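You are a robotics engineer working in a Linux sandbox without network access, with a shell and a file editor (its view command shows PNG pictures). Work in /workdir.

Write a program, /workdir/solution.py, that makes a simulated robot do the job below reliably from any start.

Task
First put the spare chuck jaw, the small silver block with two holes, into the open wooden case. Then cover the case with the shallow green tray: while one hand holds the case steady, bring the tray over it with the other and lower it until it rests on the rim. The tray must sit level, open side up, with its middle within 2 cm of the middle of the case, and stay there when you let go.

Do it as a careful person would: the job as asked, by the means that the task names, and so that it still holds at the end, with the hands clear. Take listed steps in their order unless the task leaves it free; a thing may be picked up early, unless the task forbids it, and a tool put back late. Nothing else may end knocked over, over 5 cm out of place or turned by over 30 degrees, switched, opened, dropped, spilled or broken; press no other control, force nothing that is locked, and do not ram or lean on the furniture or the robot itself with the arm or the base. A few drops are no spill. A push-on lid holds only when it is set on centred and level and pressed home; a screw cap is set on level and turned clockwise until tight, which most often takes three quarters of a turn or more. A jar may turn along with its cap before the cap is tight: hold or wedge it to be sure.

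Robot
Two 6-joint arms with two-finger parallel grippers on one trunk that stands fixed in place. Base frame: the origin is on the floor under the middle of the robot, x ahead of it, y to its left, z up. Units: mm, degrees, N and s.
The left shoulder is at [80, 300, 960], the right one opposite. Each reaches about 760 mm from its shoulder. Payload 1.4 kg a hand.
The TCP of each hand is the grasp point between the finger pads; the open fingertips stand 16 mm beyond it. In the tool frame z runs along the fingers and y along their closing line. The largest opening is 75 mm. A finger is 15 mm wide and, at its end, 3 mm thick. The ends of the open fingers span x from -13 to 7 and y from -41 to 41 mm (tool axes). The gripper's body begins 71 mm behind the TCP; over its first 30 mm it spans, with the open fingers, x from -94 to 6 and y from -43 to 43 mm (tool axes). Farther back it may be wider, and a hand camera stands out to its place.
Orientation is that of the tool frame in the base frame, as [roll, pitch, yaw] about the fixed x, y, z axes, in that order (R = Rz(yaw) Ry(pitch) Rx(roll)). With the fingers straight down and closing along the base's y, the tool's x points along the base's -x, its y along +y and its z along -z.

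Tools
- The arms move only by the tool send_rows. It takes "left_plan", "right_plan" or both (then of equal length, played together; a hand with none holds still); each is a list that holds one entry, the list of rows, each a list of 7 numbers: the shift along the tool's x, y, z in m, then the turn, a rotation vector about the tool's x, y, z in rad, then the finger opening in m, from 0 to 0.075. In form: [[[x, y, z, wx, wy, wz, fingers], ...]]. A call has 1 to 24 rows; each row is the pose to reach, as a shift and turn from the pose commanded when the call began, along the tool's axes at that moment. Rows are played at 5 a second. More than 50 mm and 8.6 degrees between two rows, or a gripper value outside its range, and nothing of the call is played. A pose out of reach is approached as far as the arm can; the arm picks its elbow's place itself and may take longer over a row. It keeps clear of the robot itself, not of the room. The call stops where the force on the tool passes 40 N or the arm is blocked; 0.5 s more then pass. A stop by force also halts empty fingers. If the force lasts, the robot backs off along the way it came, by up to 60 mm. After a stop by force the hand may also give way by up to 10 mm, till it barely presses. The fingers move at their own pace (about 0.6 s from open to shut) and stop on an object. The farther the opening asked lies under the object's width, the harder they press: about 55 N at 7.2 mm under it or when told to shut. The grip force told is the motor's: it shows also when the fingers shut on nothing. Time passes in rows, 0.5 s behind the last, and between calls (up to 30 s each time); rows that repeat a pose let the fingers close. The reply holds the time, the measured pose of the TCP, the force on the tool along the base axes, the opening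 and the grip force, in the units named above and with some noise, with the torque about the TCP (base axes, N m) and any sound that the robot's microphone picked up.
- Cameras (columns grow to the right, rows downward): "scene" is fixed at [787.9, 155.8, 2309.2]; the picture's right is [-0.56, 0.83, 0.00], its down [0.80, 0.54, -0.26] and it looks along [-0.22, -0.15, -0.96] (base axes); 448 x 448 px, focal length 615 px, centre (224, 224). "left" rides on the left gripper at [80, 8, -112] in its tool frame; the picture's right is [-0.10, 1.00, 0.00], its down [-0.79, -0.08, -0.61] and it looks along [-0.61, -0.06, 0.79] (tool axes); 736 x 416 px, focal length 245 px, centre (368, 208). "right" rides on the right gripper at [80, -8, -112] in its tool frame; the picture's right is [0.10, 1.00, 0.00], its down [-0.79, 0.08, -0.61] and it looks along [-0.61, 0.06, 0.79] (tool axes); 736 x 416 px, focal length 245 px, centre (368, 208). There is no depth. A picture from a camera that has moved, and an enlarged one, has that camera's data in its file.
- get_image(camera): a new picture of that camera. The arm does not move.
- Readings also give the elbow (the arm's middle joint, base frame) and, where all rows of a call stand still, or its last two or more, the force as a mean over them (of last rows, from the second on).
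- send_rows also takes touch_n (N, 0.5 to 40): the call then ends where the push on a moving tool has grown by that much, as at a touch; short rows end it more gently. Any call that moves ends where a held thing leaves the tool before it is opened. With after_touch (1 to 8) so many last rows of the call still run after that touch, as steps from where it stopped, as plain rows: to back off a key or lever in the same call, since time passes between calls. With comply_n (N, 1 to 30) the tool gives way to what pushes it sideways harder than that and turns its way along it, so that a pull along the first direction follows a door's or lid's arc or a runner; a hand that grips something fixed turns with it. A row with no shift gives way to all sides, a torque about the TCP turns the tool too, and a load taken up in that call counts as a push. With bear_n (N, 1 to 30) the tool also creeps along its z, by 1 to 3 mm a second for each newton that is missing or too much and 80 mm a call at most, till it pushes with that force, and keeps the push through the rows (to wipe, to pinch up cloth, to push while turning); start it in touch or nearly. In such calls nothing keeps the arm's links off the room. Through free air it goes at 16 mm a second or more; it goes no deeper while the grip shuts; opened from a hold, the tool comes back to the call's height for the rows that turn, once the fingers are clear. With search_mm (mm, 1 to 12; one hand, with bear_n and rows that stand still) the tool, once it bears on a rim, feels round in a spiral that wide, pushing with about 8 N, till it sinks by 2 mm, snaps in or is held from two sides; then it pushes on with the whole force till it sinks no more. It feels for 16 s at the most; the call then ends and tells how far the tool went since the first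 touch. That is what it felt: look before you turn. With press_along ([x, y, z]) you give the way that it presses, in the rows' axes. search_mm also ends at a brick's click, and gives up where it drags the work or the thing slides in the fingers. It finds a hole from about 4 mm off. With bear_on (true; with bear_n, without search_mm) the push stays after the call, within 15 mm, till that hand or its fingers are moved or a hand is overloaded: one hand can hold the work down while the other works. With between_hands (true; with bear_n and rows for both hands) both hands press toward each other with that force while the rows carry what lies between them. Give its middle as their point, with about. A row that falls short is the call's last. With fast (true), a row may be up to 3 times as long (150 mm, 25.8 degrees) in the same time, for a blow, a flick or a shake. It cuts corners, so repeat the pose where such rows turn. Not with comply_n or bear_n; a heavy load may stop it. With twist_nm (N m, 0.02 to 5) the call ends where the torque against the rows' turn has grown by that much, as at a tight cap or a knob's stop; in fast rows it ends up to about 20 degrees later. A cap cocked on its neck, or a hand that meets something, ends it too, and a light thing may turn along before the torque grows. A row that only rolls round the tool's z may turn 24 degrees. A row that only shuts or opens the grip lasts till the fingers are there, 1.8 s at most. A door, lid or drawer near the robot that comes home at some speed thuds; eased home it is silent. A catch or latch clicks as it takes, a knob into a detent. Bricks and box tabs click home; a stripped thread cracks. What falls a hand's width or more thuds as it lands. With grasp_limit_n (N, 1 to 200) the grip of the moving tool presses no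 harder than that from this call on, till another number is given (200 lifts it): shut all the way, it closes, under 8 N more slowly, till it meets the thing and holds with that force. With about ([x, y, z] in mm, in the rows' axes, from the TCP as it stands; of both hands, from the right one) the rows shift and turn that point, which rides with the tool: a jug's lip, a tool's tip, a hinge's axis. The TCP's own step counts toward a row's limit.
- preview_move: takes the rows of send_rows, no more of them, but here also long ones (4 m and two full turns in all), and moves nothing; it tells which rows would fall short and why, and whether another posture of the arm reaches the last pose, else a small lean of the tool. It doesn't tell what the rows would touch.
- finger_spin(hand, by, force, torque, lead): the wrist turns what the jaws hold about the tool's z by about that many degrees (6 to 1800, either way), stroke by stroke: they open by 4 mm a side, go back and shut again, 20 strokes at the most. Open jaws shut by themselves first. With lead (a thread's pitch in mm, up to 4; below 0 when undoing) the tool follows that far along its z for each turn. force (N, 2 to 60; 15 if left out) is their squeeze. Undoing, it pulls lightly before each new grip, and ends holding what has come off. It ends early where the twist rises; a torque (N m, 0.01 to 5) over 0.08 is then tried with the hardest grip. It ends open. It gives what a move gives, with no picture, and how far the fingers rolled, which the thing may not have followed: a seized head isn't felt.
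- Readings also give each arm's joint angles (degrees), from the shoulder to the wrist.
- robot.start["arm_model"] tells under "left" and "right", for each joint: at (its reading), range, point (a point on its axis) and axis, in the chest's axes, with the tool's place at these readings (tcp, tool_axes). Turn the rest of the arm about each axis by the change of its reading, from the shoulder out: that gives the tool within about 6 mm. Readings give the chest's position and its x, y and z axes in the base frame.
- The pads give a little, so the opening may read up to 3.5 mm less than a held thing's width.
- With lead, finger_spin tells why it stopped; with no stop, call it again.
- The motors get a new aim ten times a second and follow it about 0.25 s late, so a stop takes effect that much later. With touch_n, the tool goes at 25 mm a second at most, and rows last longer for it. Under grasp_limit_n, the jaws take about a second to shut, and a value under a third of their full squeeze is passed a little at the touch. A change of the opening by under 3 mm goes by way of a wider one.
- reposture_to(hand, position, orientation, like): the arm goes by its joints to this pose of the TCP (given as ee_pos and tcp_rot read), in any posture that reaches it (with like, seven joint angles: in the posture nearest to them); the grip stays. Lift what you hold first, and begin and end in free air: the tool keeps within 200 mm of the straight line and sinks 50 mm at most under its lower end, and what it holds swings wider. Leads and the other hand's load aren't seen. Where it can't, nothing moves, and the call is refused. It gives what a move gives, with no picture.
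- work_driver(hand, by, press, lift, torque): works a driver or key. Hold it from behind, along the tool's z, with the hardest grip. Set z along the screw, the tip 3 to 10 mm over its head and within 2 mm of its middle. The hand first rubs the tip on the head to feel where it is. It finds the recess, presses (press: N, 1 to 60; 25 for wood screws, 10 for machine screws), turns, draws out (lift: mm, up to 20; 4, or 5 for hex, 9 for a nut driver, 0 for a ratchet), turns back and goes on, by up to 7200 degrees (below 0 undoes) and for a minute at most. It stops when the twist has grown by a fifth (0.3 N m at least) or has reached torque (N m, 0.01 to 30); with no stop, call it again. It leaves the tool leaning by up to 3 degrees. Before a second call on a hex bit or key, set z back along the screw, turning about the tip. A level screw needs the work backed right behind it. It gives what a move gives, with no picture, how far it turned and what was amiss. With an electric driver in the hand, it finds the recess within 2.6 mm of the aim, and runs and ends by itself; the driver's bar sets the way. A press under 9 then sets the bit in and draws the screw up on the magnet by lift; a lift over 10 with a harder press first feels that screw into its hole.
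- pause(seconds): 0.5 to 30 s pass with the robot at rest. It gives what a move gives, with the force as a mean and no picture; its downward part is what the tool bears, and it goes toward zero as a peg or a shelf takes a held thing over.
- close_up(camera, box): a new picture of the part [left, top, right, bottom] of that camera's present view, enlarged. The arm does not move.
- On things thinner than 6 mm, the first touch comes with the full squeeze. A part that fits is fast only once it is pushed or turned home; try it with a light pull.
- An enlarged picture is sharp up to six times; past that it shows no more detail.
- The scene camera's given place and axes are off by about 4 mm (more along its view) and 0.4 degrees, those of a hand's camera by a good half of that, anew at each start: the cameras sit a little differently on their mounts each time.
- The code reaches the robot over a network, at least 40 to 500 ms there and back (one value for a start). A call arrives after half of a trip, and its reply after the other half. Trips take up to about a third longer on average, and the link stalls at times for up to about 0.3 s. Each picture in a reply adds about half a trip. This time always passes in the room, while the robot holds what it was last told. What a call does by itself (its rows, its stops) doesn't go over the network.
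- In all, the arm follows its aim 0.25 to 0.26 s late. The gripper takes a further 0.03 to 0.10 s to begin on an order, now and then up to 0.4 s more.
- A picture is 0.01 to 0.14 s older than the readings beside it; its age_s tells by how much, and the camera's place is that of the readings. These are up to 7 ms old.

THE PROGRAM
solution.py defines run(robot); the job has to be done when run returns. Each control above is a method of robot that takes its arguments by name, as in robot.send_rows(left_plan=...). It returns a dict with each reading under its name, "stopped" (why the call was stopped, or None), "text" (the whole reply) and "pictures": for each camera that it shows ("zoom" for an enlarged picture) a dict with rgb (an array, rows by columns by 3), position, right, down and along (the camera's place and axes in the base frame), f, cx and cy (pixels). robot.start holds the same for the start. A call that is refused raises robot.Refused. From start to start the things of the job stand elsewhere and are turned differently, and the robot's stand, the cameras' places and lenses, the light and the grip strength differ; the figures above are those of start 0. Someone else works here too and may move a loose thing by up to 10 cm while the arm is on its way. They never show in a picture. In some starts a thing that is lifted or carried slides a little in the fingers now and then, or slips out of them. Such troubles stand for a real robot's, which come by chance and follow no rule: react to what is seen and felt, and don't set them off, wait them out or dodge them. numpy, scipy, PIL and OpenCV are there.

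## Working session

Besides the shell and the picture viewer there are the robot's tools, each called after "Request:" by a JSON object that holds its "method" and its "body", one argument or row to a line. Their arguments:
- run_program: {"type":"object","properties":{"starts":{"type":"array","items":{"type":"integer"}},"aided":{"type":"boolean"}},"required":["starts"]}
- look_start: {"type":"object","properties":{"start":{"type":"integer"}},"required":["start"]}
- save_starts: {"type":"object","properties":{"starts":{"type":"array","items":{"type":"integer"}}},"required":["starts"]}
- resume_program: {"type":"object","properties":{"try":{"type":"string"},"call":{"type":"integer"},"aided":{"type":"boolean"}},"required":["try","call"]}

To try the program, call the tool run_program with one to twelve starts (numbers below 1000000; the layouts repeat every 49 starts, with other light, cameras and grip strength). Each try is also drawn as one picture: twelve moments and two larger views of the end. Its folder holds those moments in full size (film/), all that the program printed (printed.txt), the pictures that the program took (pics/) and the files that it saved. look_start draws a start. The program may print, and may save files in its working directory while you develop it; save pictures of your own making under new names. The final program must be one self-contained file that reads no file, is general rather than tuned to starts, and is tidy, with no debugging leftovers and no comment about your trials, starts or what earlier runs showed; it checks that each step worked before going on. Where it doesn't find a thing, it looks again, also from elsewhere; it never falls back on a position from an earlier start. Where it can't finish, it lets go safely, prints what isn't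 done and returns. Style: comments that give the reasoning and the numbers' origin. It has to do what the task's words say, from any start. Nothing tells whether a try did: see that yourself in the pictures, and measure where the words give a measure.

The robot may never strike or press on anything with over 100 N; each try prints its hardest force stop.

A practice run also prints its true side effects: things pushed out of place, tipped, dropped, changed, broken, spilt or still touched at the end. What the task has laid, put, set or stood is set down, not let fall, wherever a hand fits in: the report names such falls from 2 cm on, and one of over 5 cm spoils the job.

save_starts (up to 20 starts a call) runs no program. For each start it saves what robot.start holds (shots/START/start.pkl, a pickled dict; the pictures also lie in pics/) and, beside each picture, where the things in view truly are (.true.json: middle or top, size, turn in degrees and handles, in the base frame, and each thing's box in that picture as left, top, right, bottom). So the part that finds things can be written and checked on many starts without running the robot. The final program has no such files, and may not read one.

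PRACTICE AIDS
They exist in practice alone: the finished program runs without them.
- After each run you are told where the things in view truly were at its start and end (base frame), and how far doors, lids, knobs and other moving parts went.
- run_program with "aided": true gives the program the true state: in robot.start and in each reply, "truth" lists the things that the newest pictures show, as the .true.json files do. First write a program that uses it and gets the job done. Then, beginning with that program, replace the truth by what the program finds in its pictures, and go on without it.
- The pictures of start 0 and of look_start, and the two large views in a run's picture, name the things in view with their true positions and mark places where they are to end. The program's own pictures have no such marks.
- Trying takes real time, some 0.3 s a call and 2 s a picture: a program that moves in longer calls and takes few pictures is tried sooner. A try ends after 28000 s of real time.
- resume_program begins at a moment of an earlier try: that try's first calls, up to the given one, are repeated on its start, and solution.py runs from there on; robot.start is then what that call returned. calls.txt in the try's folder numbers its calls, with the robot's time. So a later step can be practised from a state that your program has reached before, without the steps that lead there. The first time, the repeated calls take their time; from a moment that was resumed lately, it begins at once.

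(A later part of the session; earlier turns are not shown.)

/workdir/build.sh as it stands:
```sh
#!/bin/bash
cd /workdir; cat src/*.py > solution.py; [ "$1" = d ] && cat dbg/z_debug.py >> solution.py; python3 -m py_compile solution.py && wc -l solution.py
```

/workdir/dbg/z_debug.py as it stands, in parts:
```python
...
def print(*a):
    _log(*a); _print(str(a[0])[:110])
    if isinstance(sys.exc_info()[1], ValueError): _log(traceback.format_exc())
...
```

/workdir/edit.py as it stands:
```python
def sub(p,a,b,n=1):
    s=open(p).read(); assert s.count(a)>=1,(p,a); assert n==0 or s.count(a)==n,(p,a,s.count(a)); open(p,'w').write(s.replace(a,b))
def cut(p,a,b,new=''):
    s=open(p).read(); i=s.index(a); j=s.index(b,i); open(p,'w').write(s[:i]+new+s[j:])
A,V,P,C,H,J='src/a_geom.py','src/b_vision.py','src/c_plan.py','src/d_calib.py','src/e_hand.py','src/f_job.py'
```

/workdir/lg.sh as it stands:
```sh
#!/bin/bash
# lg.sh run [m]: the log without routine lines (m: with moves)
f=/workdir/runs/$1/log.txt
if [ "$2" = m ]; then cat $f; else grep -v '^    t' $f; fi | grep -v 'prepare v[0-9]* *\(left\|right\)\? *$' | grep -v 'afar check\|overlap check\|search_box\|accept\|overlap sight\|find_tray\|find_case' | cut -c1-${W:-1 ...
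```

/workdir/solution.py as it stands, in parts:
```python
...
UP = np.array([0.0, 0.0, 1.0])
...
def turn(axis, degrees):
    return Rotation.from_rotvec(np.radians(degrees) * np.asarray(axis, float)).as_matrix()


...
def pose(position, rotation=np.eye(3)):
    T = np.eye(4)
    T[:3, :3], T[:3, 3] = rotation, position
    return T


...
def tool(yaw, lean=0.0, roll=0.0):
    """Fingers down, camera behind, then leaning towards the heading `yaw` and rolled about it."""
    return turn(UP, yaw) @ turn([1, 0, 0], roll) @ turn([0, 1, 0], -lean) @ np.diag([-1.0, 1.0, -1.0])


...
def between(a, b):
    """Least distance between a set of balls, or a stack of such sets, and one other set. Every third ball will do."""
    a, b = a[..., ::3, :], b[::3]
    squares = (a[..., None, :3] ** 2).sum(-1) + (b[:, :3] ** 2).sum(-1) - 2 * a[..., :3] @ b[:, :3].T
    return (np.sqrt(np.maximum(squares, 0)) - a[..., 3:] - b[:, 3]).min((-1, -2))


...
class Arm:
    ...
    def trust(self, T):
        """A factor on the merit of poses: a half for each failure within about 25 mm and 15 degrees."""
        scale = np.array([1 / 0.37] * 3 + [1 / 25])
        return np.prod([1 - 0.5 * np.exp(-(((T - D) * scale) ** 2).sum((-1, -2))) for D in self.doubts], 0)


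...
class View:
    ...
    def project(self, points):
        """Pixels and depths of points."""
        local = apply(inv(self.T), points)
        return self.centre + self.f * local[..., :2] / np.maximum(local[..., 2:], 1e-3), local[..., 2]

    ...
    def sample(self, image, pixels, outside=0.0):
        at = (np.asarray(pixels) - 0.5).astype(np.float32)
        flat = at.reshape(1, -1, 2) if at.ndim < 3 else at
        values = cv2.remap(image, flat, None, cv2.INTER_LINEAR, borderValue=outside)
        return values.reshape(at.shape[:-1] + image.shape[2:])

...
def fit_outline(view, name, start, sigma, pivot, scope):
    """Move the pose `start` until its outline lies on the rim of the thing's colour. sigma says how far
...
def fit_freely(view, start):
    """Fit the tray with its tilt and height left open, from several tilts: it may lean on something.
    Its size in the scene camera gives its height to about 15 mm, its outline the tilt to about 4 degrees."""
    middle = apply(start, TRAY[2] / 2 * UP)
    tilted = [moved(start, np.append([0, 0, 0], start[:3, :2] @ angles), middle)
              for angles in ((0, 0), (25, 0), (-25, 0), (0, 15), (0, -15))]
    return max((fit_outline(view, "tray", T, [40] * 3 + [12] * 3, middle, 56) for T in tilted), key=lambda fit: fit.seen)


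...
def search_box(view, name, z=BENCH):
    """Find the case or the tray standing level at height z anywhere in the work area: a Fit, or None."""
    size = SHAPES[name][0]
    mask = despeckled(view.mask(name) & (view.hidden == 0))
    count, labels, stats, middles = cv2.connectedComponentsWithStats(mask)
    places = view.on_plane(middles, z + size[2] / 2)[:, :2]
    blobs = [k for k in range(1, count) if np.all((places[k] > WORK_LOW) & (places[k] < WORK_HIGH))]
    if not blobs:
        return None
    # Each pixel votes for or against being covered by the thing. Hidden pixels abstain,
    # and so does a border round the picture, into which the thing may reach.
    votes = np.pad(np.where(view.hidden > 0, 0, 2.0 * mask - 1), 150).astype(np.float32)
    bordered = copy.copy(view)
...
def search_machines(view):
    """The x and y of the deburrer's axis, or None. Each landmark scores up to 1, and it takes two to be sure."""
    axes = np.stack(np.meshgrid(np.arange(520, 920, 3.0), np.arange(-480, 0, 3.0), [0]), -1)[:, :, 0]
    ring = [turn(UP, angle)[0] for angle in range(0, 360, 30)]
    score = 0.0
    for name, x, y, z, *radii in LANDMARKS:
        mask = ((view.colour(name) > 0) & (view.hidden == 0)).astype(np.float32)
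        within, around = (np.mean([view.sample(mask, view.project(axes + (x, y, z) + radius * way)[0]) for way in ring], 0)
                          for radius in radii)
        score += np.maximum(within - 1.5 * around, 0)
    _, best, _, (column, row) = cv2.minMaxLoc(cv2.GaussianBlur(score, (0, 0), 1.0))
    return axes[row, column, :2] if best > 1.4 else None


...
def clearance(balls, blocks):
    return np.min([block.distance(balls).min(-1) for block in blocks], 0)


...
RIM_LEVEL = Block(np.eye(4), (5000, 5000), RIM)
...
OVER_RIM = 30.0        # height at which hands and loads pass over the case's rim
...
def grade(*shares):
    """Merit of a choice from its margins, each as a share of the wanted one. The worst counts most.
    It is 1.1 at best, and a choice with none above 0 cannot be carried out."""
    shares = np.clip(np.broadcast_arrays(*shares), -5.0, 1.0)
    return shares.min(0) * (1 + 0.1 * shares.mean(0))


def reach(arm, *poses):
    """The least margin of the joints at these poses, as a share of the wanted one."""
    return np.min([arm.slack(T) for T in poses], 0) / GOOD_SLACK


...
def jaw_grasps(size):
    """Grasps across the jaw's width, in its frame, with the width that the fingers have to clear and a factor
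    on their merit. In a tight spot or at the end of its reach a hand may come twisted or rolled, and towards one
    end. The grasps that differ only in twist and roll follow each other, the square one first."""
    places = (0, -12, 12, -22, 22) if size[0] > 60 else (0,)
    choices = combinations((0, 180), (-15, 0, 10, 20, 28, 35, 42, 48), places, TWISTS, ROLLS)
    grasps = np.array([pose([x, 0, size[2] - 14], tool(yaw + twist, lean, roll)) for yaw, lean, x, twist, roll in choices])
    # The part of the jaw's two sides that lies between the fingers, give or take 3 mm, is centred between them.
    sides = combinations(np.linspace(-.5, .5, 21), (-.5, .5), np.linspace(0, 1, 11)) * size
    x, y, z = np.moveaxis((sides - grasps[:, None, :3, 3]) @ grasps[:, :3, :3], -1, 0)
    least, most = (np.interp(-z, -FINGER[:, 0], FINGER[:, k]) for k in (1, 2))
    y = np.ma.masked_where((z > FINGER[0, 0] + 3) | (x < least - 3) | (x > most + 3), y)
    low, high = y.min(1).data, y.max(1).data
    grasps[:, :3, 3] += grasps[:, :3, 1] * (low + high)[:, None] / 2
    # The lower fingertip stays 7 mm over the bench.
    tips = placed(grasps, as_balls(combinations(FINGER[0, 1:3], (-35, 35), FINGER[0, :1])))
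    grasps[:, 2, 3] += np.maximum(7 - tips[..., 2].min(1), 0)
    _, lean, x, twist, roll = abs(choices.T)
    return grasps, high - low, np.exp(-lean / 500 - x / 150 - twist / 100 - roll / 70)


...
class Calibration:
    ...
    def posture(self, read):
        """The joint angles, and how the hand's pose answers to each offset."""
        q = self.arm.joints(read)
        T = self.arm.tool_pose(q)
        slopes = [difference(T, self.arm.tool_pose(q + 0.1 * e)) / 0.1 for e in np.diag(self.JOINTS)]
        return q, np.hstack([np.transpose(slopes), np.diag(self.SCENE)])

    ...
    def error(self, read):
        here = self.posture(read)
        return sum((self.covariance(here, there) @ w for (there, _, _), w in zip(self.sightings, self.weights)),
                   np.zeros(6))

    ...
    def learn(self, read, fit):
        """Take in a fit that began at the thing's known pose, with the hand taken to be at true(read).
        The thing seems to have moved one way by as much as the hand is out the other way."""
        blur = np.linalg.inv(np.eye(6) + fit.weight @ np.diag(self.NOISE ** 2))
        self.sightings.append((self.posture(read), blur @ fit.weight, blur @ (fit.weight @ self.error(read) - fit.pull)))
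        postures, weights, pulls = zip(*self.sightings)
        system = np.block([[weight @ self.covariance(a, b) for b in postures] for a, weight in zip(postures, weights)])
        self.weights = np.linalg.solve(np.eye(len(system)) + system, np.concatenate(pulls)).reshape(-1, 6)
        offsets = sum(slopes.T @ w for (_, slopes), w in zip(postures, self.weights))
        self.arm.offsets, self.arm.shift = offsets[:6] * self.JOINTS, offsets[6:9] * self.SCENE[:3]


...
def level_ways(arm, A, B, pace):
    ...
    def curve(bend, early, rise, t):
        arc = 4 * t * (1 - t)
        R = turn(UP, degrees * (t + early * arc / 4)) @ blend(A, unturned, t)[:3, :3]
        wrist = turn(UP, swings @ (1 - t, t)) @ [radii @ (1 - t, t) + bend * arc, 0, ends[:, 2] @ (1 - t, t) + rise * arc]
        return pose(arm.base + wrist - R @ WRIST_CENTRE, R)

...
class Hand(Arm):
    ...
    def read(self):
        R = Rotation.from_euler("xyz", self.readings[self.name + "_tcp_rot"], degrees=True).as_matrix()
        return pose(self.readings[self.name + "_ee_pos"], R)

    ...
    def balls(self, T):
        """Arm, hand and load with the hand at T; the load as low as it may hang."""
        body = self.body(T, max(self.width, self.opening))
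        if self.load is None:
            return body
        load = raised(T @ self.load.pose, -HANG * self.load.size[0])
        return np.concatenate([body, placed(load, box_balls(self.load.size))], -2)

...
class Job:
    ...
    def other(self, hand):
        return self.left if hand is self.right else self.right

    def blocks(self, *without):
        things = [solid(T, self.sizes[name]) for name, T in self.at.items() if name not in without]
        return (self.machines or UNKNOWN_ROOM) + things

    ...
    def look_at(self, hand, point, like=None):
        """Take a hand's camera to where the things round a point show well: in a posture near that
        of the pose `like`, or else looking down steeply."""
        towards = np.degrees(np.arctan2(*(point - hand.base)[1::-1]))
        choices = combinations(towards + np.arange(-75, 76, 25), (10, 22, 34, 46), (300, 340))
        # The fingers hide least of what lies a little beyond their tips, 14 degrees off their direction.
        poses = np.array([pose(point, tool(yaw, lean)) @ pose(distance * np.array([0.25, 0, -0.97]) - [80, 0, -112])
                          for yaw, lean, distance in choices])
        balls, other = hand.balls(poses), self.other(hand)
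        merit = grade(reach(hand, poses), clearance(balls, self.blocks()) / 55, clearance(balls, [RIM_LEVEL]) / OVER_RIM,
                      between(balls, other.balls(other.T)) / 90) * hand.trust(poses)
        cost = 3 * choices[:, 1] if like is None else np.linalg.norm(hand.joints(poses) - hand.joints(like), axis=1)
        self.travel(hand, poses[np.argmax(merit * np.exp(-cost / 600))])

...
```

```bash
cd /workdir; W=190 ./lg.sh 038_start1075 m | tail -62; W=190 ./lg.sh 038_start1071 m | grep -n -B12 -A3 slipped
```

```text
  fit_from_afar fit_level tray share 1.00 seen 928 diff [-0.3  0.3 -0. ]
  search_jaw [78. 32. 40.] True 0.59 [ 473. -279.  800.] 170; 0.13 [241. 200. 800.] 125 cpu 1.7
  search_jaw [78. 32. 40.] True 0.85 [ 473. -281.  800.] 170
  survey case [496. -27. 800.] 12 | tray [493. 389. 800.] 90 | jaw [ 473. -281.  800.] 170 in False cpu 3.7
  plan_jaw 1.04 right lean 20 skew [ 0. -0.] x 0 op 58.0 spot None cpu 1.4
    t17.7 r n16  at [ 415.  -84. 1000.] err [0. 6. 0. 0. 0. 1.] F [-1. -2.  0.] w 75.0  
  cross right slack 45
  fit_outline case share 0.93 seen 688 diff [ 6.3 23.5 15.7  3.3 -1.9 -1. ] tilt 3.8
  learn right [  0.9 -13.8  -9.8  -3.1   1.7   0.9]
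  plan_jaw 1.04 right lean 20 skew [ 0. -0.] x 0 op 58.0 spot None cpu 1.2
    t21.6 r n8  at [ 460. -274.  948.] err [-4. -4. -3. -0.  1. -1.] F [-2.  0. -1.] w 58.0  
  cross right slack 38
    t23.3 r n5  at [ 456. -277.  877.] err [-1. -1. -2. -0.  0. -0.] F [-2.  0.  1.] w 58.0  
  fit_jaw 0.73 diff [ 3.4 -7.6 -8.3  2.4]
  learn right [-9.3 -5.7 -2.6 -1.9  3.1  1.2]
    t25.0 r n2  at [ 455. -281.  874.] err [ 1.  0.  1.  0. -0.  1.] F [-4.  0.  1.] w 58.0  
    t26.4 r n4 T at [ 458. -281.  862.] err [ 1.  0.  1. -0. -1.  0.] F [-2.  1.  1.] w 58.0  
    t27.8 r n4 T at [ 466. -282.  851.] err [-3.  0. -0. -0.  0.  0.] F [3. 1. 1.] w 58.0  
    t29.2 r n4 T at [ 468. -282.  841.] err [ 0. -0. -2.  0.  0. -0.] F [-3.  0.  3.] w 58.0  
    t30.6 r n4 T at [ 468. -282.  826.] err [ 4. -0.  3.  0. -1. -0.] F [-3.  0.  2.] w 58.0  
    t31.6 r n2  at [ 474. -283.  826.] err [-0.  0.  0.  0. -0.  0.] F [-3.  1.  0.] w 58.0  
    t32.8 r n1  at [ 476. -283.  826.] err [-2.  1. -0. -0.  0. -0.] F [-2. -0.  2.] w 31.8  
    t34.2 r n4  at [ 468. -284.  855.] err [ 8.  1. 16.  0. -3.  0.] F [-0.  1. -7.] w 31.8  
  prepare v09 right truth [465.0, -277.0, 848.0] yaw 173.0 tilt 3 | est [ 465. -283.  849.] yaw 172 tilt 2.9
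  fit_held_jaw 0.66 slide 2.2
    t36.5 r n7  at [ 478. -283.  950.] err [-2. -0. 10. -0.  1.  0.] F [0. 1. 2.] w 0.0 (right hand): the held thing left the tool; the commanded pose is now the 
Setback: the jaw has slipped out of the right hand.
    t37.5 r n1  at [ 478. -283.  950.] err [ 0.  0.  0. -0. -0.  0.] F [1. 1. 1.] w 14.0  
    t38.9 r n4 T at [ 477. -283.  958.] err [ 1. -0.  3.  0. -0. -0.] F [-3. -1. -2.] w 14.0  
    t40.3 r n4 T at [ 478. -283.  971.] err [-0.  0. -1. -0. -0.  0.] F [-2. -0. -1.] w 14.0  
    t41.5 r n3 T at [ 478. -283.  979.] err [ 1. -0.  0. -0. -0. -0.] F [-0. -1. -1.] w 14.0  
    t42.6 r n3  at [ 478. -283. 1004.] err [ 1.  0. -2. -0.  0. -0.] F [-4. -0. -2.] w 14.0  
    t45.1 r n8  at [ 301. -385. 1040.] err [-6. -0. -0.  0. -0.  0.] F [ 4. -0.  3.] w 14.0  
  cross right slack 24
  fit_from_afar fit_level tray share 1.00 seen 928 diff [-0.3  0.3 -0. ]
  foreign_area 0
  search_jaw [78. 32. 40.] True 0.58 [ 471. -279.  800.] 170; 0.12 [250. 199. 800.] 115 cpu 1.6
  search_jaw [78. 32. 40.] True 0.87 [ 472. -281.  800.] 170
  survey case [496. -27. 800.] 12 | tray [493. 389. 800.] 90 | jaw [ 472. -281.  800.] 170 in False cpu 3.3
  plan_jaw 1.04 right lean 20 skew [ 0. -0.] x 0 op 58.0 spot None cpu 1.4
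    t51.9 r n8  at [ 445. -278.  946.] err [ 9.  1. -0. -0. -0. -0.] F [-4. -2. -1.] w 57.7  
  cross right slack 39
    t52.9 r n2  at [ 457. -278.  945.] err [-3.  0.  0. -0.  0. -0.] F [-6. -1. -2.] w 57.7  
    t54.6 r n5  at [ 459. -277.  878.] err [-4. -1. -3. -0.  1.  0.] F [0. 0. 3.] w 57.7  
  fit_jaw 0.72 diff [-3.3  2.3  0.7  1.6]
  learn right [-8.2 -6.5 -3.1 -1.8  2.9  1.2]
    t56.2 r n2  at [ 455. -278.  875.] err [-2.  1.  0.  0. -0.  0.] F [ 1. -1.  2.] w 57.7  
    t57.6 r n4 T at [ 456. -278.  864.] err [ 2.  0. -1.  0. -0. -0.] F [ 1. -0.  3.] w 57.7  
    t59.0 r n4 T at [ 460. -278.  851.] err [ 2. -1.  2. -0. -1. -0.] F [-3. -1.  1.] w 57.7  
    t60.5 r n4 T at [ 467. -278.  842.] err [-1. -1. -2. -0.  0. -0.] F [4. 0. 2.] w 57.7  
    t61.9 r n4 T at [ 468. -279.  828.] err [ 1. -1.  2. -0. -0.  0.] F [-4. -0.  2.] w 57.7  
    t62.9 r n2  at [ 469. -279.  825.] err [ 1. -0.  1. -0. -0. -0.] F [-4.  1.  0.] w 57.7  
    t64.0 r n1  at [ 469. -280.  825.] err [-0.  1.  0.  0.  0. -0.] F [-5. -0.  1.] w 31.8  
    t65.4 r n4  at [ 469. -280.  864.] err [-0. -0.  7.  0. -1. -0.] F [-2.  0. -2.] w 0.0  
Setback: the jaw has slipped out of the right hand.
    t66.4 r n1  at [ 469. -280.  864.] err [ 0. -0.  0. -0.  0.  0.] F [ 1. -0. -1.] w 14.0  
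    t67.8 r n4 T at [ 467. -279.  872.] err [ 2. -0.  3. -0. -0.  0.] F [-5. -1. -3.] w 14.0  
    t69.2 r n4 T at [ 469. -280.  884.] err [ 0.  0.  0. -0. -0.  0.] F [-2.  0. -4.] w 14.0  
    t70.5 r n3 T at [ 469. -280.  893.] err [-0.  0.  0. -0. -0.  0.] F [ 1.  0. -2.] w 14.0  
    t71.7 r n3  at [ 469. -280.  915.] err [ 0.  0.  0. -0.  0.  0.] F [-0.  0. -3.] w 14.0  
    t72.9 r n3  at [ 469. -280.  946.] err [-0. -0. -1.  0. -0. -0.] F [-5. -1. -4.] w 14.0  
Not done: the jaw is not in the case, and the case is not covered.
21-  fit_jaw 0.64 diff [ 7.7 -8.5  1.2  3.2]
22-  learn left [-13.7   5.1  12.2  -1.4  -0.2   0.6]
23-    t27.5 l n2  at [529. -24. 880.] err [ 0. -3.  4.  0. -0. -0.] F [-8.  6. -2.] w 75.0  
24-    t28.9 l n4 T at [533. -27. 870.] err [ 1.  0.  0. -0. -0. -0.] F [-6.  5. -0.] w 75.0  
25-    t30.3 l n4 T at [540. -30. 860.] err [-0.  0. -0. -0. -0. -0.] F [-6.  5. -0.] w 75.0  
26-    t31.7 l n4 T at [546. -35. 850.] err [-0.  2. -1.  0.  0. -0.] F [-8.  5.  0.] w 75.0  
27-    t33.1 l n4 T at [551. -36. 840.] err [ 0.  0. -0.  0.  0.  0.] F [-8.  3.  1.] w 75.0  
28-    t34.5 l n1  at [558. -41. 851.] err [ -6.   4. -11.   1.   1.  -0.] F [0. 1. 3.] w 32.1  
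29-    t36.1 l n4  at [545. -32. 861.] err [13. -8. 35. -3. -5.  0.] F [-14.   9.  -4.] w 31.5  
30-  prepare v09 left truth [560.0, -46.0, 833.0] yaw -133.0 tilt 24 | est [553. -41. 833.] yaw 48 tilt 23.5
31-  fit_held_jaw 0.76 slide -4.8
32-    t38.9 l n8  at [521. -14. 992.] err [-6. -0. -5.  1.  2. -0.] F [-1.  0. -1.] w 0.0 (left hand): the held thing left the tool; the commanded pose is now the  
33:Setback: the jaw has slipped out of the left hand.
34-    t39.9 l n1  at [521. -14. 992.] err [ 0. -0.  0. -0.  0. -0.] F [ 3. -2.  1.] w 14.1  
35-    t41.3 l n4 T at [ 522.  -14. 1006.] err [-1. -0. -2.  0.  0. -0.] F [-1.  1. -0.] w 14.1  
36-    t42.9 l n4 T at [ 521.  -13. 1019.] err [-0. -1. -1. -0. -0.  0.] F [ 2. -2.  1.] w 14.1  
```

```bash
cd /workdir; W=190 ./lg.sh 038_start1071 m | head -90; grep -h "plan_jaw " runs/03[0-8]*/log.txt | awk '{print $3,$4,$5,$6,$7,$8,$9,$10}' | sort | uniq -c | sort -rn | head -40
```

```text
pick 1
    t1.8 l n5  at [392. 302. 938.] err [ 2. -0.  7.  0. -1.  0.] F [ 0. -0. -3.] w 75.0  
    t5.1 l n13  at [ 146.  535. 1041.] err [-0. -0. -1.  0.  1. -0.] F [ 1. -0. -0.] w 75.0  
  cross left slack 22
    t6.8 r n5  at [ 396. -300.  938.] err [ 1. -1.  6. -0. -1. -0.] F [-4. -1. -2.] w 75.0  
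    t8.9 r n7  at [ 296. -386. 1046.] err [-1.  1. -7.  0.  1. -0.] F [3. 0. 2.] w 75.0  
  cross right slack 22
  fit_from_afar fit_level tray share 1.00 seen 928 diff [ 0.1  0.3 -0. ]
  search_jaw [78. 32. 40.] True 0.80 [552. -37. 800.] 45; 0.20 [576. 238. 800.] 80 cpu 1.6
  search_jaw [78. 32. 40.] True 0.85 [552. -36. 800.] 45
  survey case [348. 185. 800.] 8 | tray [382. 491. 800.] 90 | jaw [552. -36. 800.] 45 in False cpu 3.4
  plan_jaw 0.73 left lean 10 skew [-27.   0.] x 0 op 75.0 spot None cpu 2.1
    t18.1 l n15  at [ 292.  155. 1018.] err [ 0.  1. -1.  0.  0.  0.] F [-4.  5. -4.] w 75.0  
  cross left slack 13
  fit_outline case share 0.97 seen 628 diff [ 5.2  6.9 -3.5  2.8  2.1 -0.6] tilt 3.5
  learn left [-12.    2.5   3.5  -2.4  -1.7   0.7]
  plan_jaw 0.73 left lean 10 skew [-27.   0.] x 0 op 75.0 spot None cpu 2.2
    t23.5 l n10  at [504.  -9. 962.] err [ 3. -3. -1. -1. -0.  1.] F [-10.   6.  -2.] w 75.0  
  cross left slack 22
    t25.5 l n6  at [531. -28. 888.] err [-3.  3. -5.  0.  1. -0.] F [-4.  2.  1.] w 75.0  
  fit_jaw 0.64 diff [ 7.7 -8.5  1.2  3.2]
  learn left [-13.7   5.1  12.2  -1.4  -0.2   0.6]
    t27.5 l n2  at [529. -24. 880.] err [ 0. -3.  4.  0. -0. -0.] F [-8.  6. -2.] w 75.0  
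    t28.9 l n4 T at [533. -27. 870.] err [ 1.  0.  0. -0. -0. -0.] F [-6.  5. -0.] w 75.0  
    t30.3 l n4 T at [540. -30. 860.] err [-0.  0. -0. -0. -0. -0.] F [-6.  5. -0.] w 75.0  
    t31.7 l n4 T at [546. -35. 850.] err [-0.  2. -1.  0.  0. -0.] F [-8.  5.  0.] w 75.0  
    t33.1 l n4 T at [551. -36. 840.] err [ 0.  0. -0.  0.  0.  0.] F [-8.  3.  1.] w 75.0  
    t34.5 l n1  at [558. -41. 851.] err [ -6.   4. -11.   1.   1.  -0.] F [0. 1. 3.] w 32.1  
    t36.1 l n4  at [545. -32. 861.] err [13. -8. 35. -3. -5.  0.] F [-14.   9.  -4.] w 31.5  
  prepare v09 left truth [560.0, -46.0, 833.0] yaw -133.0 tilt 24 | est [553. -41. 833.] yaw 48 tilt 23.5
  fit_held_jaw 0.76 slide -4.8
    t38.9 l n8  at [521. -14. 992.] err [-6. -0. -5.  1.  2. -0.] F [-1.  0. -1.] w 0.0 (left hand): the held thing left the tool; the commanded pose is now the  
Setback: the jaw has slipped out of the left hand.
    t39.9 l n1  at [521. -14. 992.] err [ 0. -0.  0. -0.  0. -0.] F [ 3. -2.  1.] w 14.1  
    t41.3 l n4 T at [ 522.  -14. 1006.] err [-1. -0. -2.  0.  0. -0.] F [-1.  1. -0.] w 14.1  
    t42.9 l n4 T at [ 521.  -13. 1019.] err [-0. -1. -1. -0. -0.  0.] F [ 2. -2.  1.] w 14.1  
    t44.1 l n3  at [ 519.  -13. 1036.] err [ 3. -1.  8. -1. -1.  0.] F [ 2. -1.  2.] w 14.1  
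    t50.5 l n25  at [ 147.  535. 1037.] err [-1.  0.  3.  0.  1. -0.] F [2. 2. 2.] w 14.1  
  cross left slack 22
  fit_from_afar fit_level tray share 1.00 seen 928 diff [ 0.1  0.3 -0. ]
  foreign_area 0
  search_jaw [78. 32. 40.] True 0.20 [577. 236. 800.] 80; 0.14 [477.  -8. 800.] 55; 0.12 [ 558. -140.  800.] 125 cpu 1.4
  search_jaw [78. 32. 40.] False 0.81 [514. -20. 800.] 10; 0.55 [ 575. -192.  800.] 90; 0.36 [596. 156. 800.] 170 cpu 1.2
  search_jaw [78. 32. 40.] False 0.66 [513. -20. 800.] 10
  search_jaw [78. 40. 32.] False 0.81 [515. -23. 800.] 10; 0.49 [ 578. -198.  800.] 90; 0.43 [598. 153. 800.] 175 cpu 1.2
  search_jaw [78. 40. 32.] False 0.86 [514. -22. 800.] 5
  search_jaw [40. 32. 78.] False 0.68 [521.  -3. 800.] 10; 0.65 [485.  -7. 800.] 100; 0.34 [563.  18. 800.] 120 cpu 1.3
  search_jaw [40. 32. 78.] False 0.54 [521.  -4. 800.] 10
  search_jaw [40. 32. 78.] False 0.63 [485.  -7. 800.] 100
  search_jaw [40. 32. 78.] False 0.30 [562.  18. 800.] 120
  survey case [348. 185. 800.] 8 | tray [382. 491. 800.] 90 | jaw [514. -22. 800.] 5 in False cpu 7.4
  plan_jaw 0.81 left lean 20 skew [-18.   0.] x 0 op 75.0 spot None cpu 3.1
    t66.2 l n23  at [468.   2. 960.] err [ 6.  3. -3.  0.  0.  0.] F [-10.   6.  -2.] w 74.7  
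  cross left slack 22
    t68.2 l n6  at [497. -10. 884.] err [-2.  2. -4.  0.  0. -0.] F [-2.  0.  2.] w 74.7  
  fit_jaw 0.60 diff [ 5.  -5.6 -2.3  2.4]
  learn left [-15.6   7.1  12.7  -1.3   0.2   0.7]
    t70.0 l n2  at [496. -10. 876.] err [ 1. -1.  5.  0. -1.  0.] F [-7.  4. -1.] w 74.7  
    t71.4 l n4 T at [502. -13. 871.] err [-1. -0. -5.  0.  0. -0.] F [-2.  2.  1.] w 74.7  
    t72.8 l n4 T at [503. -14. 857.] err [ 1. -2.  2. -0. -0. -0.] F [-4.  2.  0.] w 74.7  
    t74.2 l n4 T at [510. -19. 847.] err [-0.  0.  2. -0. -0. -0.] F [-6.  4.  1.] w 74.7  
    t75.6 l n4 T at [514. -22. 838.] err [ 1. -0. -1. -0. -0. -0.] F [-4.  4. -0.] w 74.7  
    t76.7 l n2 T at [515. -23. 837.] err [ 1. -0. -3. -0. -0. -0.] F [-6.  5.  1.] w 74.7  
    t78.2 l n1  at [522. -27. 846.] err [ -7.   3. -10.   1.   2.  -0.] F [-6.  5.  3.] w 40.5  
    t79.6 l n4  at [511. -19. 861.] err [11. -7. 31. -2. -3.  0.] F [-11.   8.  -4.] w 40.2  
  prepare v20 left truth [517.0, -34.0, 832.0] yaw -174.0 tilt 102 | est [506. -29. 832.] yaw 7 tilt 16.4
  fit_held_jaw 0.56 slide -10.0
    t82.2 l n8  at [478.   3. 968.] err [ 2. -3. 17. -1. -1.  0.] F [-1.  0. -5.] w 40.2  
  prepare v21 left truth [486.0, -15.0, 941.0] yaw -174.0 tilt 103 | est [473.  -7. 949.] yaw 7 tilt 17.5
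  fit_held_jaw 0.58 slide -2.8
Setback: test.
    t85.0 l n8  at [441.  30. 975.] err [-3.  5. -7.  2.  1. -1.] F [ 2.  0. -3.] w 40.2  
  cross left slack 21
    t86.0 l n2  at [437.  35. 973.] err [ 1. -0. -5.  0.  0.  0.] F [ 2. -1. -3.] w 40.2  
  prepare v22  truth [445.0, 24.0, 946.0] yaw 165.0 tilt 85 | est [431.  33. 955.] yaw -15 tilt 0.3
    t88.2 l n7  at [476.   6. 885.] err [ 3. -0. -6. -0. -0.  0.] F [-8.  6. -4.] w 40.2  
    t89.6 l n4 T at [480.   4. 876.] err [-3.  2. -4.  0.  1.  0.] F [-1. -0. -0.] w 40.2  
    t91.0 l n4 T at [478.   5. 865.] err [-1.  1. -1.  0.  0.  0.] F [ 2. -2. -2.] w 40.2  
    t92.4 l n4 T at [477.   5. 855.] err [ 0.  1. -2.  0.  0.  0.] F [-7.  4. -1.] w 40.2  
    t93.8 l n4 T at [479.   5. 846.] err [-1.  0. -3.  0.  0. -0.] F [ 3. -2.  2.] w 40.2  
    t95.3 l n4 T at [482.   2. 845.] err [ -4.   4. -10.   1.   1.  -0.] F [ 2. -2.  5.] w 39.6  
    t96.7 l n4 T at [482.   3. 844.] err [ -4.   3. -11.   1.   1.   0.] F [-8.  5.  4.] w 39.6  
    t97.7 l n2  at [483.   2. 844.] err [-1.  0. 10. -0.  0. -0.] F [-8.  6.  0.] w 39.6  
  set_down 9.3
    t98.7 l n1  at [481.   4. 843.] err [ 2. -1.  1. -0. -0. -0.] F [-8.  6.  1.] w 63.6  
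    t100.1 l n4 T at [477.   6. 842.] err [ 0. -2. 12. -1. -1.  0.] F [ 1. -1.  0.] w 63.6  
    t101.5 l n4 T at [475.   8. 849.] err [ 2. -3.  6. -1. -1.  0.] F [ 3. -3.  0.] w 63.6  
    t103.2 l n4 T at [474.   7. 860.] err [ 0. -1.  1. -0. -0. -0.] F [10. -7. -0.] w 63.6  
    t104.6 l n4 T at [472.   6. 874.] err [-2.  0. -3.  0.  0. -0.] F [ 4. -4. -0.] w 63.6  
    t105.8 l n3  at [462.  10. 890.] err [ 1. -1.  2. -0. -0.  0.] F [ 0.  1. -2.] w 63.6  
     28 right lean 20 skew [0. 0.] x 0
     13 right lean 20 skew [ 0. -0.] x
     12 right lean 28 skew [0. 0.] x 0
     11 left lean 20 skew [ 0. -0.] x
      9 right lean 28 skew [-0. -0.] x 0
      7 right lean 35 skew [-0. -0.] x 0
      6 left lean 28 skew [-0. -0.] x 0
      5 right lean 35 skew [0. 0.] x 0
      5 right lean 28 skew [0. 0.] x -22
      2 right lean 35 skew [-9. -0.] x 0
      2 right lean 28 skew [-0. 24.] x 21
      2 right lean 28 skew [-0. -0.] x 22
      2 right lean 20 skew [18. -0.] x -12
      2 right lean 20 skew [0. 0.] x -22
      2 right lean 20 skew [-9. -0.] x 0
      2 right lean 20 skew [-18. -0.] x 12
      2 right lean 10 skew [-9. -0.] x 0
      2 right lean 10 skew [-18. -0.] x -22
      2 left lean 28 skew [0. 0.] x -22
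      2 left lean 28 skew [-9. 0.] x 0
      2 left lean 10 skew [-9. -0.] x 0
      2 left lean 10 skew [-27. 0.] x 0
      2 left lean 10 skew [-18. 0.] x 0
      2 left lean 10 skew [-18. -0.] x 0
      1 right lean 48 skew [0. 0.] x 0
      1 right lean 47 skew [ -9.1 -11.9] x
      1 right lean 42 skew [ 0. 24.] x
      1 right lean 40 skew [-18.1 -11.6] x 0
      1 right lean 35 skew [-27. 0.] x 0
      1 right lean 35 skew [-18. 0.] x 0
      1 right lean 35 skew [-18. 0.] x -12
      1 right lean 28 skew [-18. -0.] x 22
      1 right lean 28 skew [-18. -0.] x 0
      1 right lean 28 skew [-18. -0.] x -22
      1 right lean 28 skew [ 0. -24.] x
      1 right lean 20 skew [-18. 0.] x 0
      1 right lean 20 skew [ 0. 12.] x
      1 right lean 10 skew [0. 0.] x 0
      1 right lean 10 skew [-27. -0.] x 22
      1 right lean -15 skew [-0. -0.] x -0
```

View /workdir/runs/038_start1071/film.png

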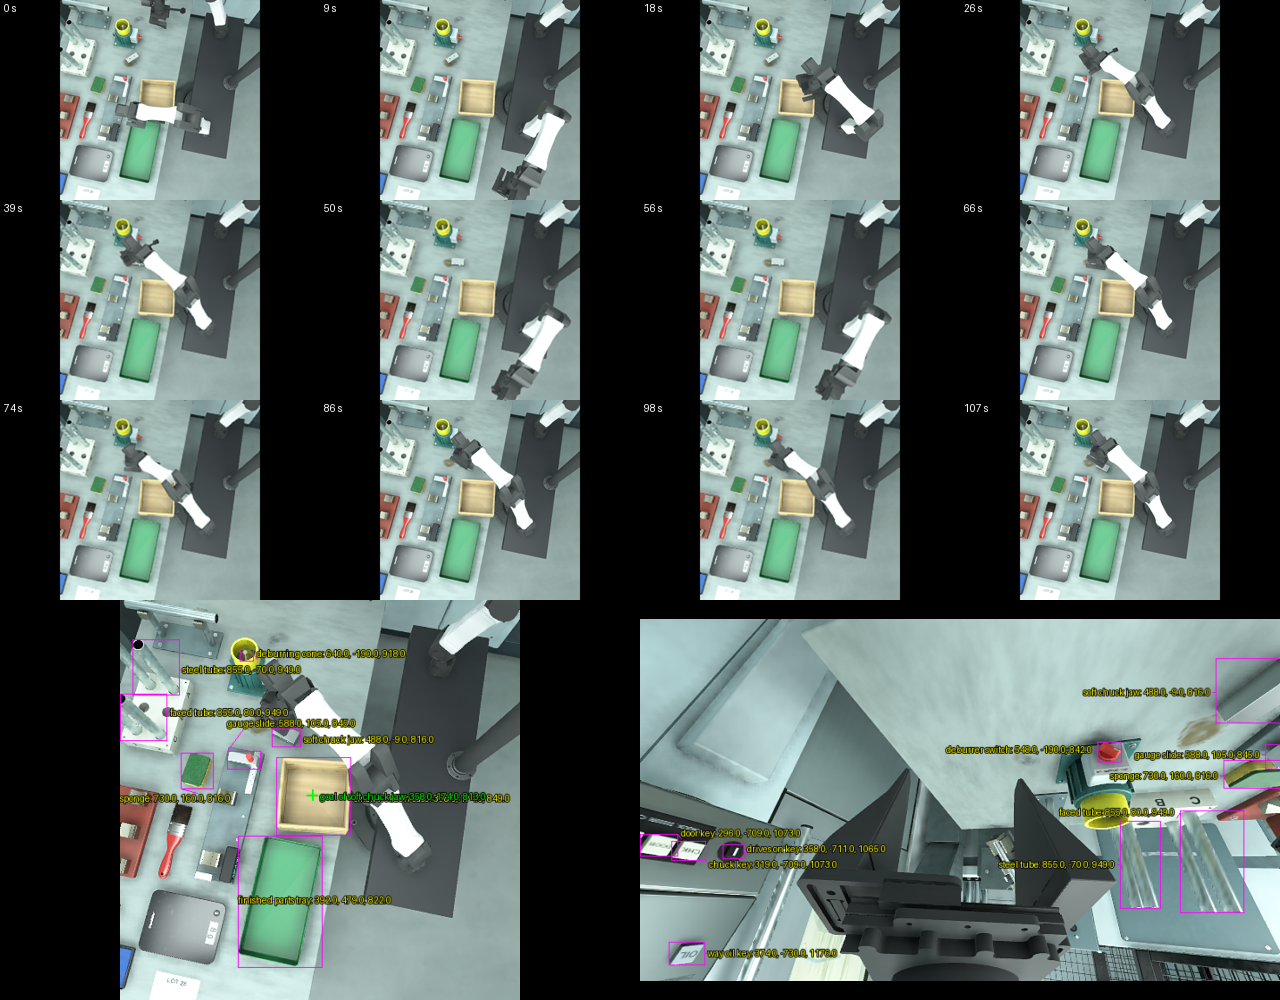

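```bash
cd /workdir; cat > dev_slips.py <<'E'
import glob,re,collections
tab=collections.defaultdict(lambda:[0,0,0]); per=collections.defaultdict(list)
for f in sorted(glob.glob('runs/0*/log.txt')):
    if int(f[5:8])<24: continue
    plan=None; cur=None
    for l in open(f):
        m=re.search(r'plan_jaw [\d.]+ (\w+) lean (-?\d+) skew \[\s*(-?[\d.]+)\s+(-?[\d.]+)\s*\] x (-?\d+)',l)
        if m: plan=(abs(round(float(m[3])/9)*9), abs(float(m[4]))>5, abs(int(m[5]))>15)
        if 'fit_jaw' in l and 'held' not in l: cur=plan; armed=True; counted=False
        if cur and not counted and ('fit_held_jaw' in l or 'jaw has slipped' in l):
            tab[cur][0]+=1; counted=True
        if cur and 'jaw has slipped' in l: tab[cur][1]+=1; per[f].append('out'); cur=None
        if cur and 'jaw has slid' in l: tab[cur][2]+=1; per[f].append('slid'); cur=None
for k in sorted(tab): print(k,tab[k])
print(len(per)); print(collections.Counter(len(v) for v in per.values()))
E
python3 dev_slips.py; ls runs | grep -c start; ls runs | awk -F_ '$1>=24' | wc -l
```

```text
(0, False, False) [50, 13, 2]
(0, False, True) [6, 2, 0]
(0, True, True) [1, 0, 0]
(9, False, False) [5, 1, 0]
(9, True, False) [1, 0, 0]
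(18, False, False) [8, 2, 0]
(18, False, True) [2, 0, 0]
(27, False, False) [2, 1, 0]
(27, False, True) [1, 0, 0]
16
Counter({1: 12, 2: 3, 3: 1})
129
61
```

```bash
cd /workdir; ./build.sh; cat > dev_lint.py <<'E'
import ast,re,collections
src=open('solution.py').read(); tree=ast.parse(src)
words=collections.Counter(re.findall(r'[A-Za-z_]\w*',re.sub(r'#.*|""".*?"""','',src,flags=0)))
defs=[]
for n in ast.walk(tree):
    if isinstance(n,(ast.FunctionDef,ast.ClassDef)): defs.append(n.name)
    if isinstance(n,ast.Name) and isinstance(n.ctx,ast.Store): defs.append(n.id)
    if isinstance(n,ast.Attribute) and isinstance(n.ctx,ast.Store): defs.append(n.attr)
    if isinstance(n,ast.arg): defs.append(n.arg)
print('once:',sorted({d for d in defs if words[d]<2}))
for fn in ast.walk(tree):
    if isinstance(fn,ast.FunctionDef):
        st={n.id for n in ast.walk(fn) if isinstance(n,ast.Name) and isinstance(n.ctx,ast.Store)}|{a.arg for a in fn.args.args}
        ld={n.id for n in ast.walk(fn) if isinstance(n,ast.Name) and isinstance(n.ctx,ast.Load)}
        if st-ld-{'_','self'}: print(fn.name,st-ld-{'_','self'})
print([(i+1,len(l)) for i,l in enumerate(src.split('\n')) if len(l)>120])
print([l for l in src.split('\n') if re.search(r'\b(trial|tried|start \d|run \d|debug|earlier|truth|pickle|open\()',l)])
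E
python3 dev_lint.py
```

```text
1888 solution.py
once: ['run']
search_box {'labels'}
[(527, 121), (608, 123), (857, 123), (1069, 121), (1137, 122), (1414, 121)]
['        """Search a picture for the jaw; finds in a whole picture of the scene camera are tried in an enlarged one.']
```

```bash
cd /workdir; for n in 527 608 857 1069 1137 1414; do sed -n "${n}p" solution.py; done; python3 - <<'E'
from edit import *
sub(V,"    count, labels, stats, middles = cv2.connectedComponentsWithStats(mask)","    count, _, stats, middles = cv2.connectedComponentsWithStats(mask)",1)
sub(V,'''    return max((fit_outline(view, "tray", T, [40] * 3 + [12] * 3, middle, 56) for T in tilted), key=lambda fit: fit.seen)''',
'''    fits = [fit_outline(view, "tray", T, [40] * 3 + [12] * 3, middle, 56) for T in tilted]
    return max(fits, key=lambda fit: fit.seen)''',1)
sub(V,'''        within, around = (np.mean([view.sample(mask, view.project(axes + (x, y, z) + radius * way)[0]) for way in ring], 0)
                          for radius in radii)''','''        spots = axes + (x, y, z)
        within, around = (np.mean([view.sample(mask, view.project(spots + radius * way)[0]) for way in ring], 0)
                          for radius in radii)''',1)
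sub(P,'''    grasps = np.array([pose([x, 0, size[2] - 14], tool(yaw + twist, lean, roll)) for yaw, lean, x, twist, roll in choices])''',
'''    grasps = np.array([pose([x, 0, size[2] - 14], tool(yaw + twist, lean, roll))
                       for yaw, lean, x, twist, roll in choices])''',1)
sub(C,'''        self.sightings.append((self.posture(read), blur @ fit.weight, blur @ (fit.weight @ self.error(read) - fit.pull)))''',
'''        pull = fit.weight @ self.error(read) - fit.pull
        self.sightings.append((self.posture(read), blur @ fit.weight, blur @ pull))''',1)
sub(H,'''        wrist = turn(UP, swings @ (1 - t, t)) @ [radii @ (1 - t, t) + bend * arc, 0, ends[:, 2] @ (1 - t, t) + rise * arc]''',
'''        swing, radius, height = np.array([swings, radii, ends[:, 2]]) @ (1 - t, t)
        wrist = turn(UP, swing) @ [radius + bend * arc, 0, height + rise * arc]''',1)
sub(J,'''        merit = grade(reach(hand, poses), clearance(balls, self.blocks()) / 55, clearance(balls, [RIM_LEVEL]) / OVER_RIM,
                      between(balls, other.balls(other.T)) / 90) * hand.trust(poses)''',
'''        merit = grade(reach(hand, poses), clearance(balls, self.blocks()) / 55,
                      clearance(balls, [RIM_LEVEL]) / OVER_RIM, between(balls, other.balls(other.T)) / 90)
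        merit *= hand.trust(poses)''',1)
E
./build.sh; python3 dev_lint.py; python3 -c "import solution"; cp -r src src_v6
```

```text
    return max((fit_outline(view, "tray", T, [40] * 3 + [12] * 3, middle, 56) for T in tilted), key=lambda fit: fit.seen)
        within, around = (np.mean([view.sample(mask, view.project(axes + (x, y, z) + radius * way)[0]) for way in ring], 0)
    grasps = np.array([pose([x, 0, size[2] - 14], tool(yaw + twist, lean, roll)) for yaw, lean, x, twist, roll in choices])
        self.sightings.append((self.posture(read), blur @ fit.weight, blur @ (fit.weight @ self.error(read) - fit.pull)))
        wrist = turn(UP, swings @ (1 - t, t)) @ [radii @ (1 - t, t) + bend * arc, 0, ends[:, 2] @ (1 - t, t) + rise * arc]
        merit = grade(reach(hand, poses), clearance(balls, self.blocks()) / 55, clearance(balls, [RIM_LEVEL]) / OVER_RIM,
1894 solution.py
once: ['run']
[]
['        """Search a picture for the jaw; finds in a whole picture of the scene camera are tried in an enlarged one.']
```

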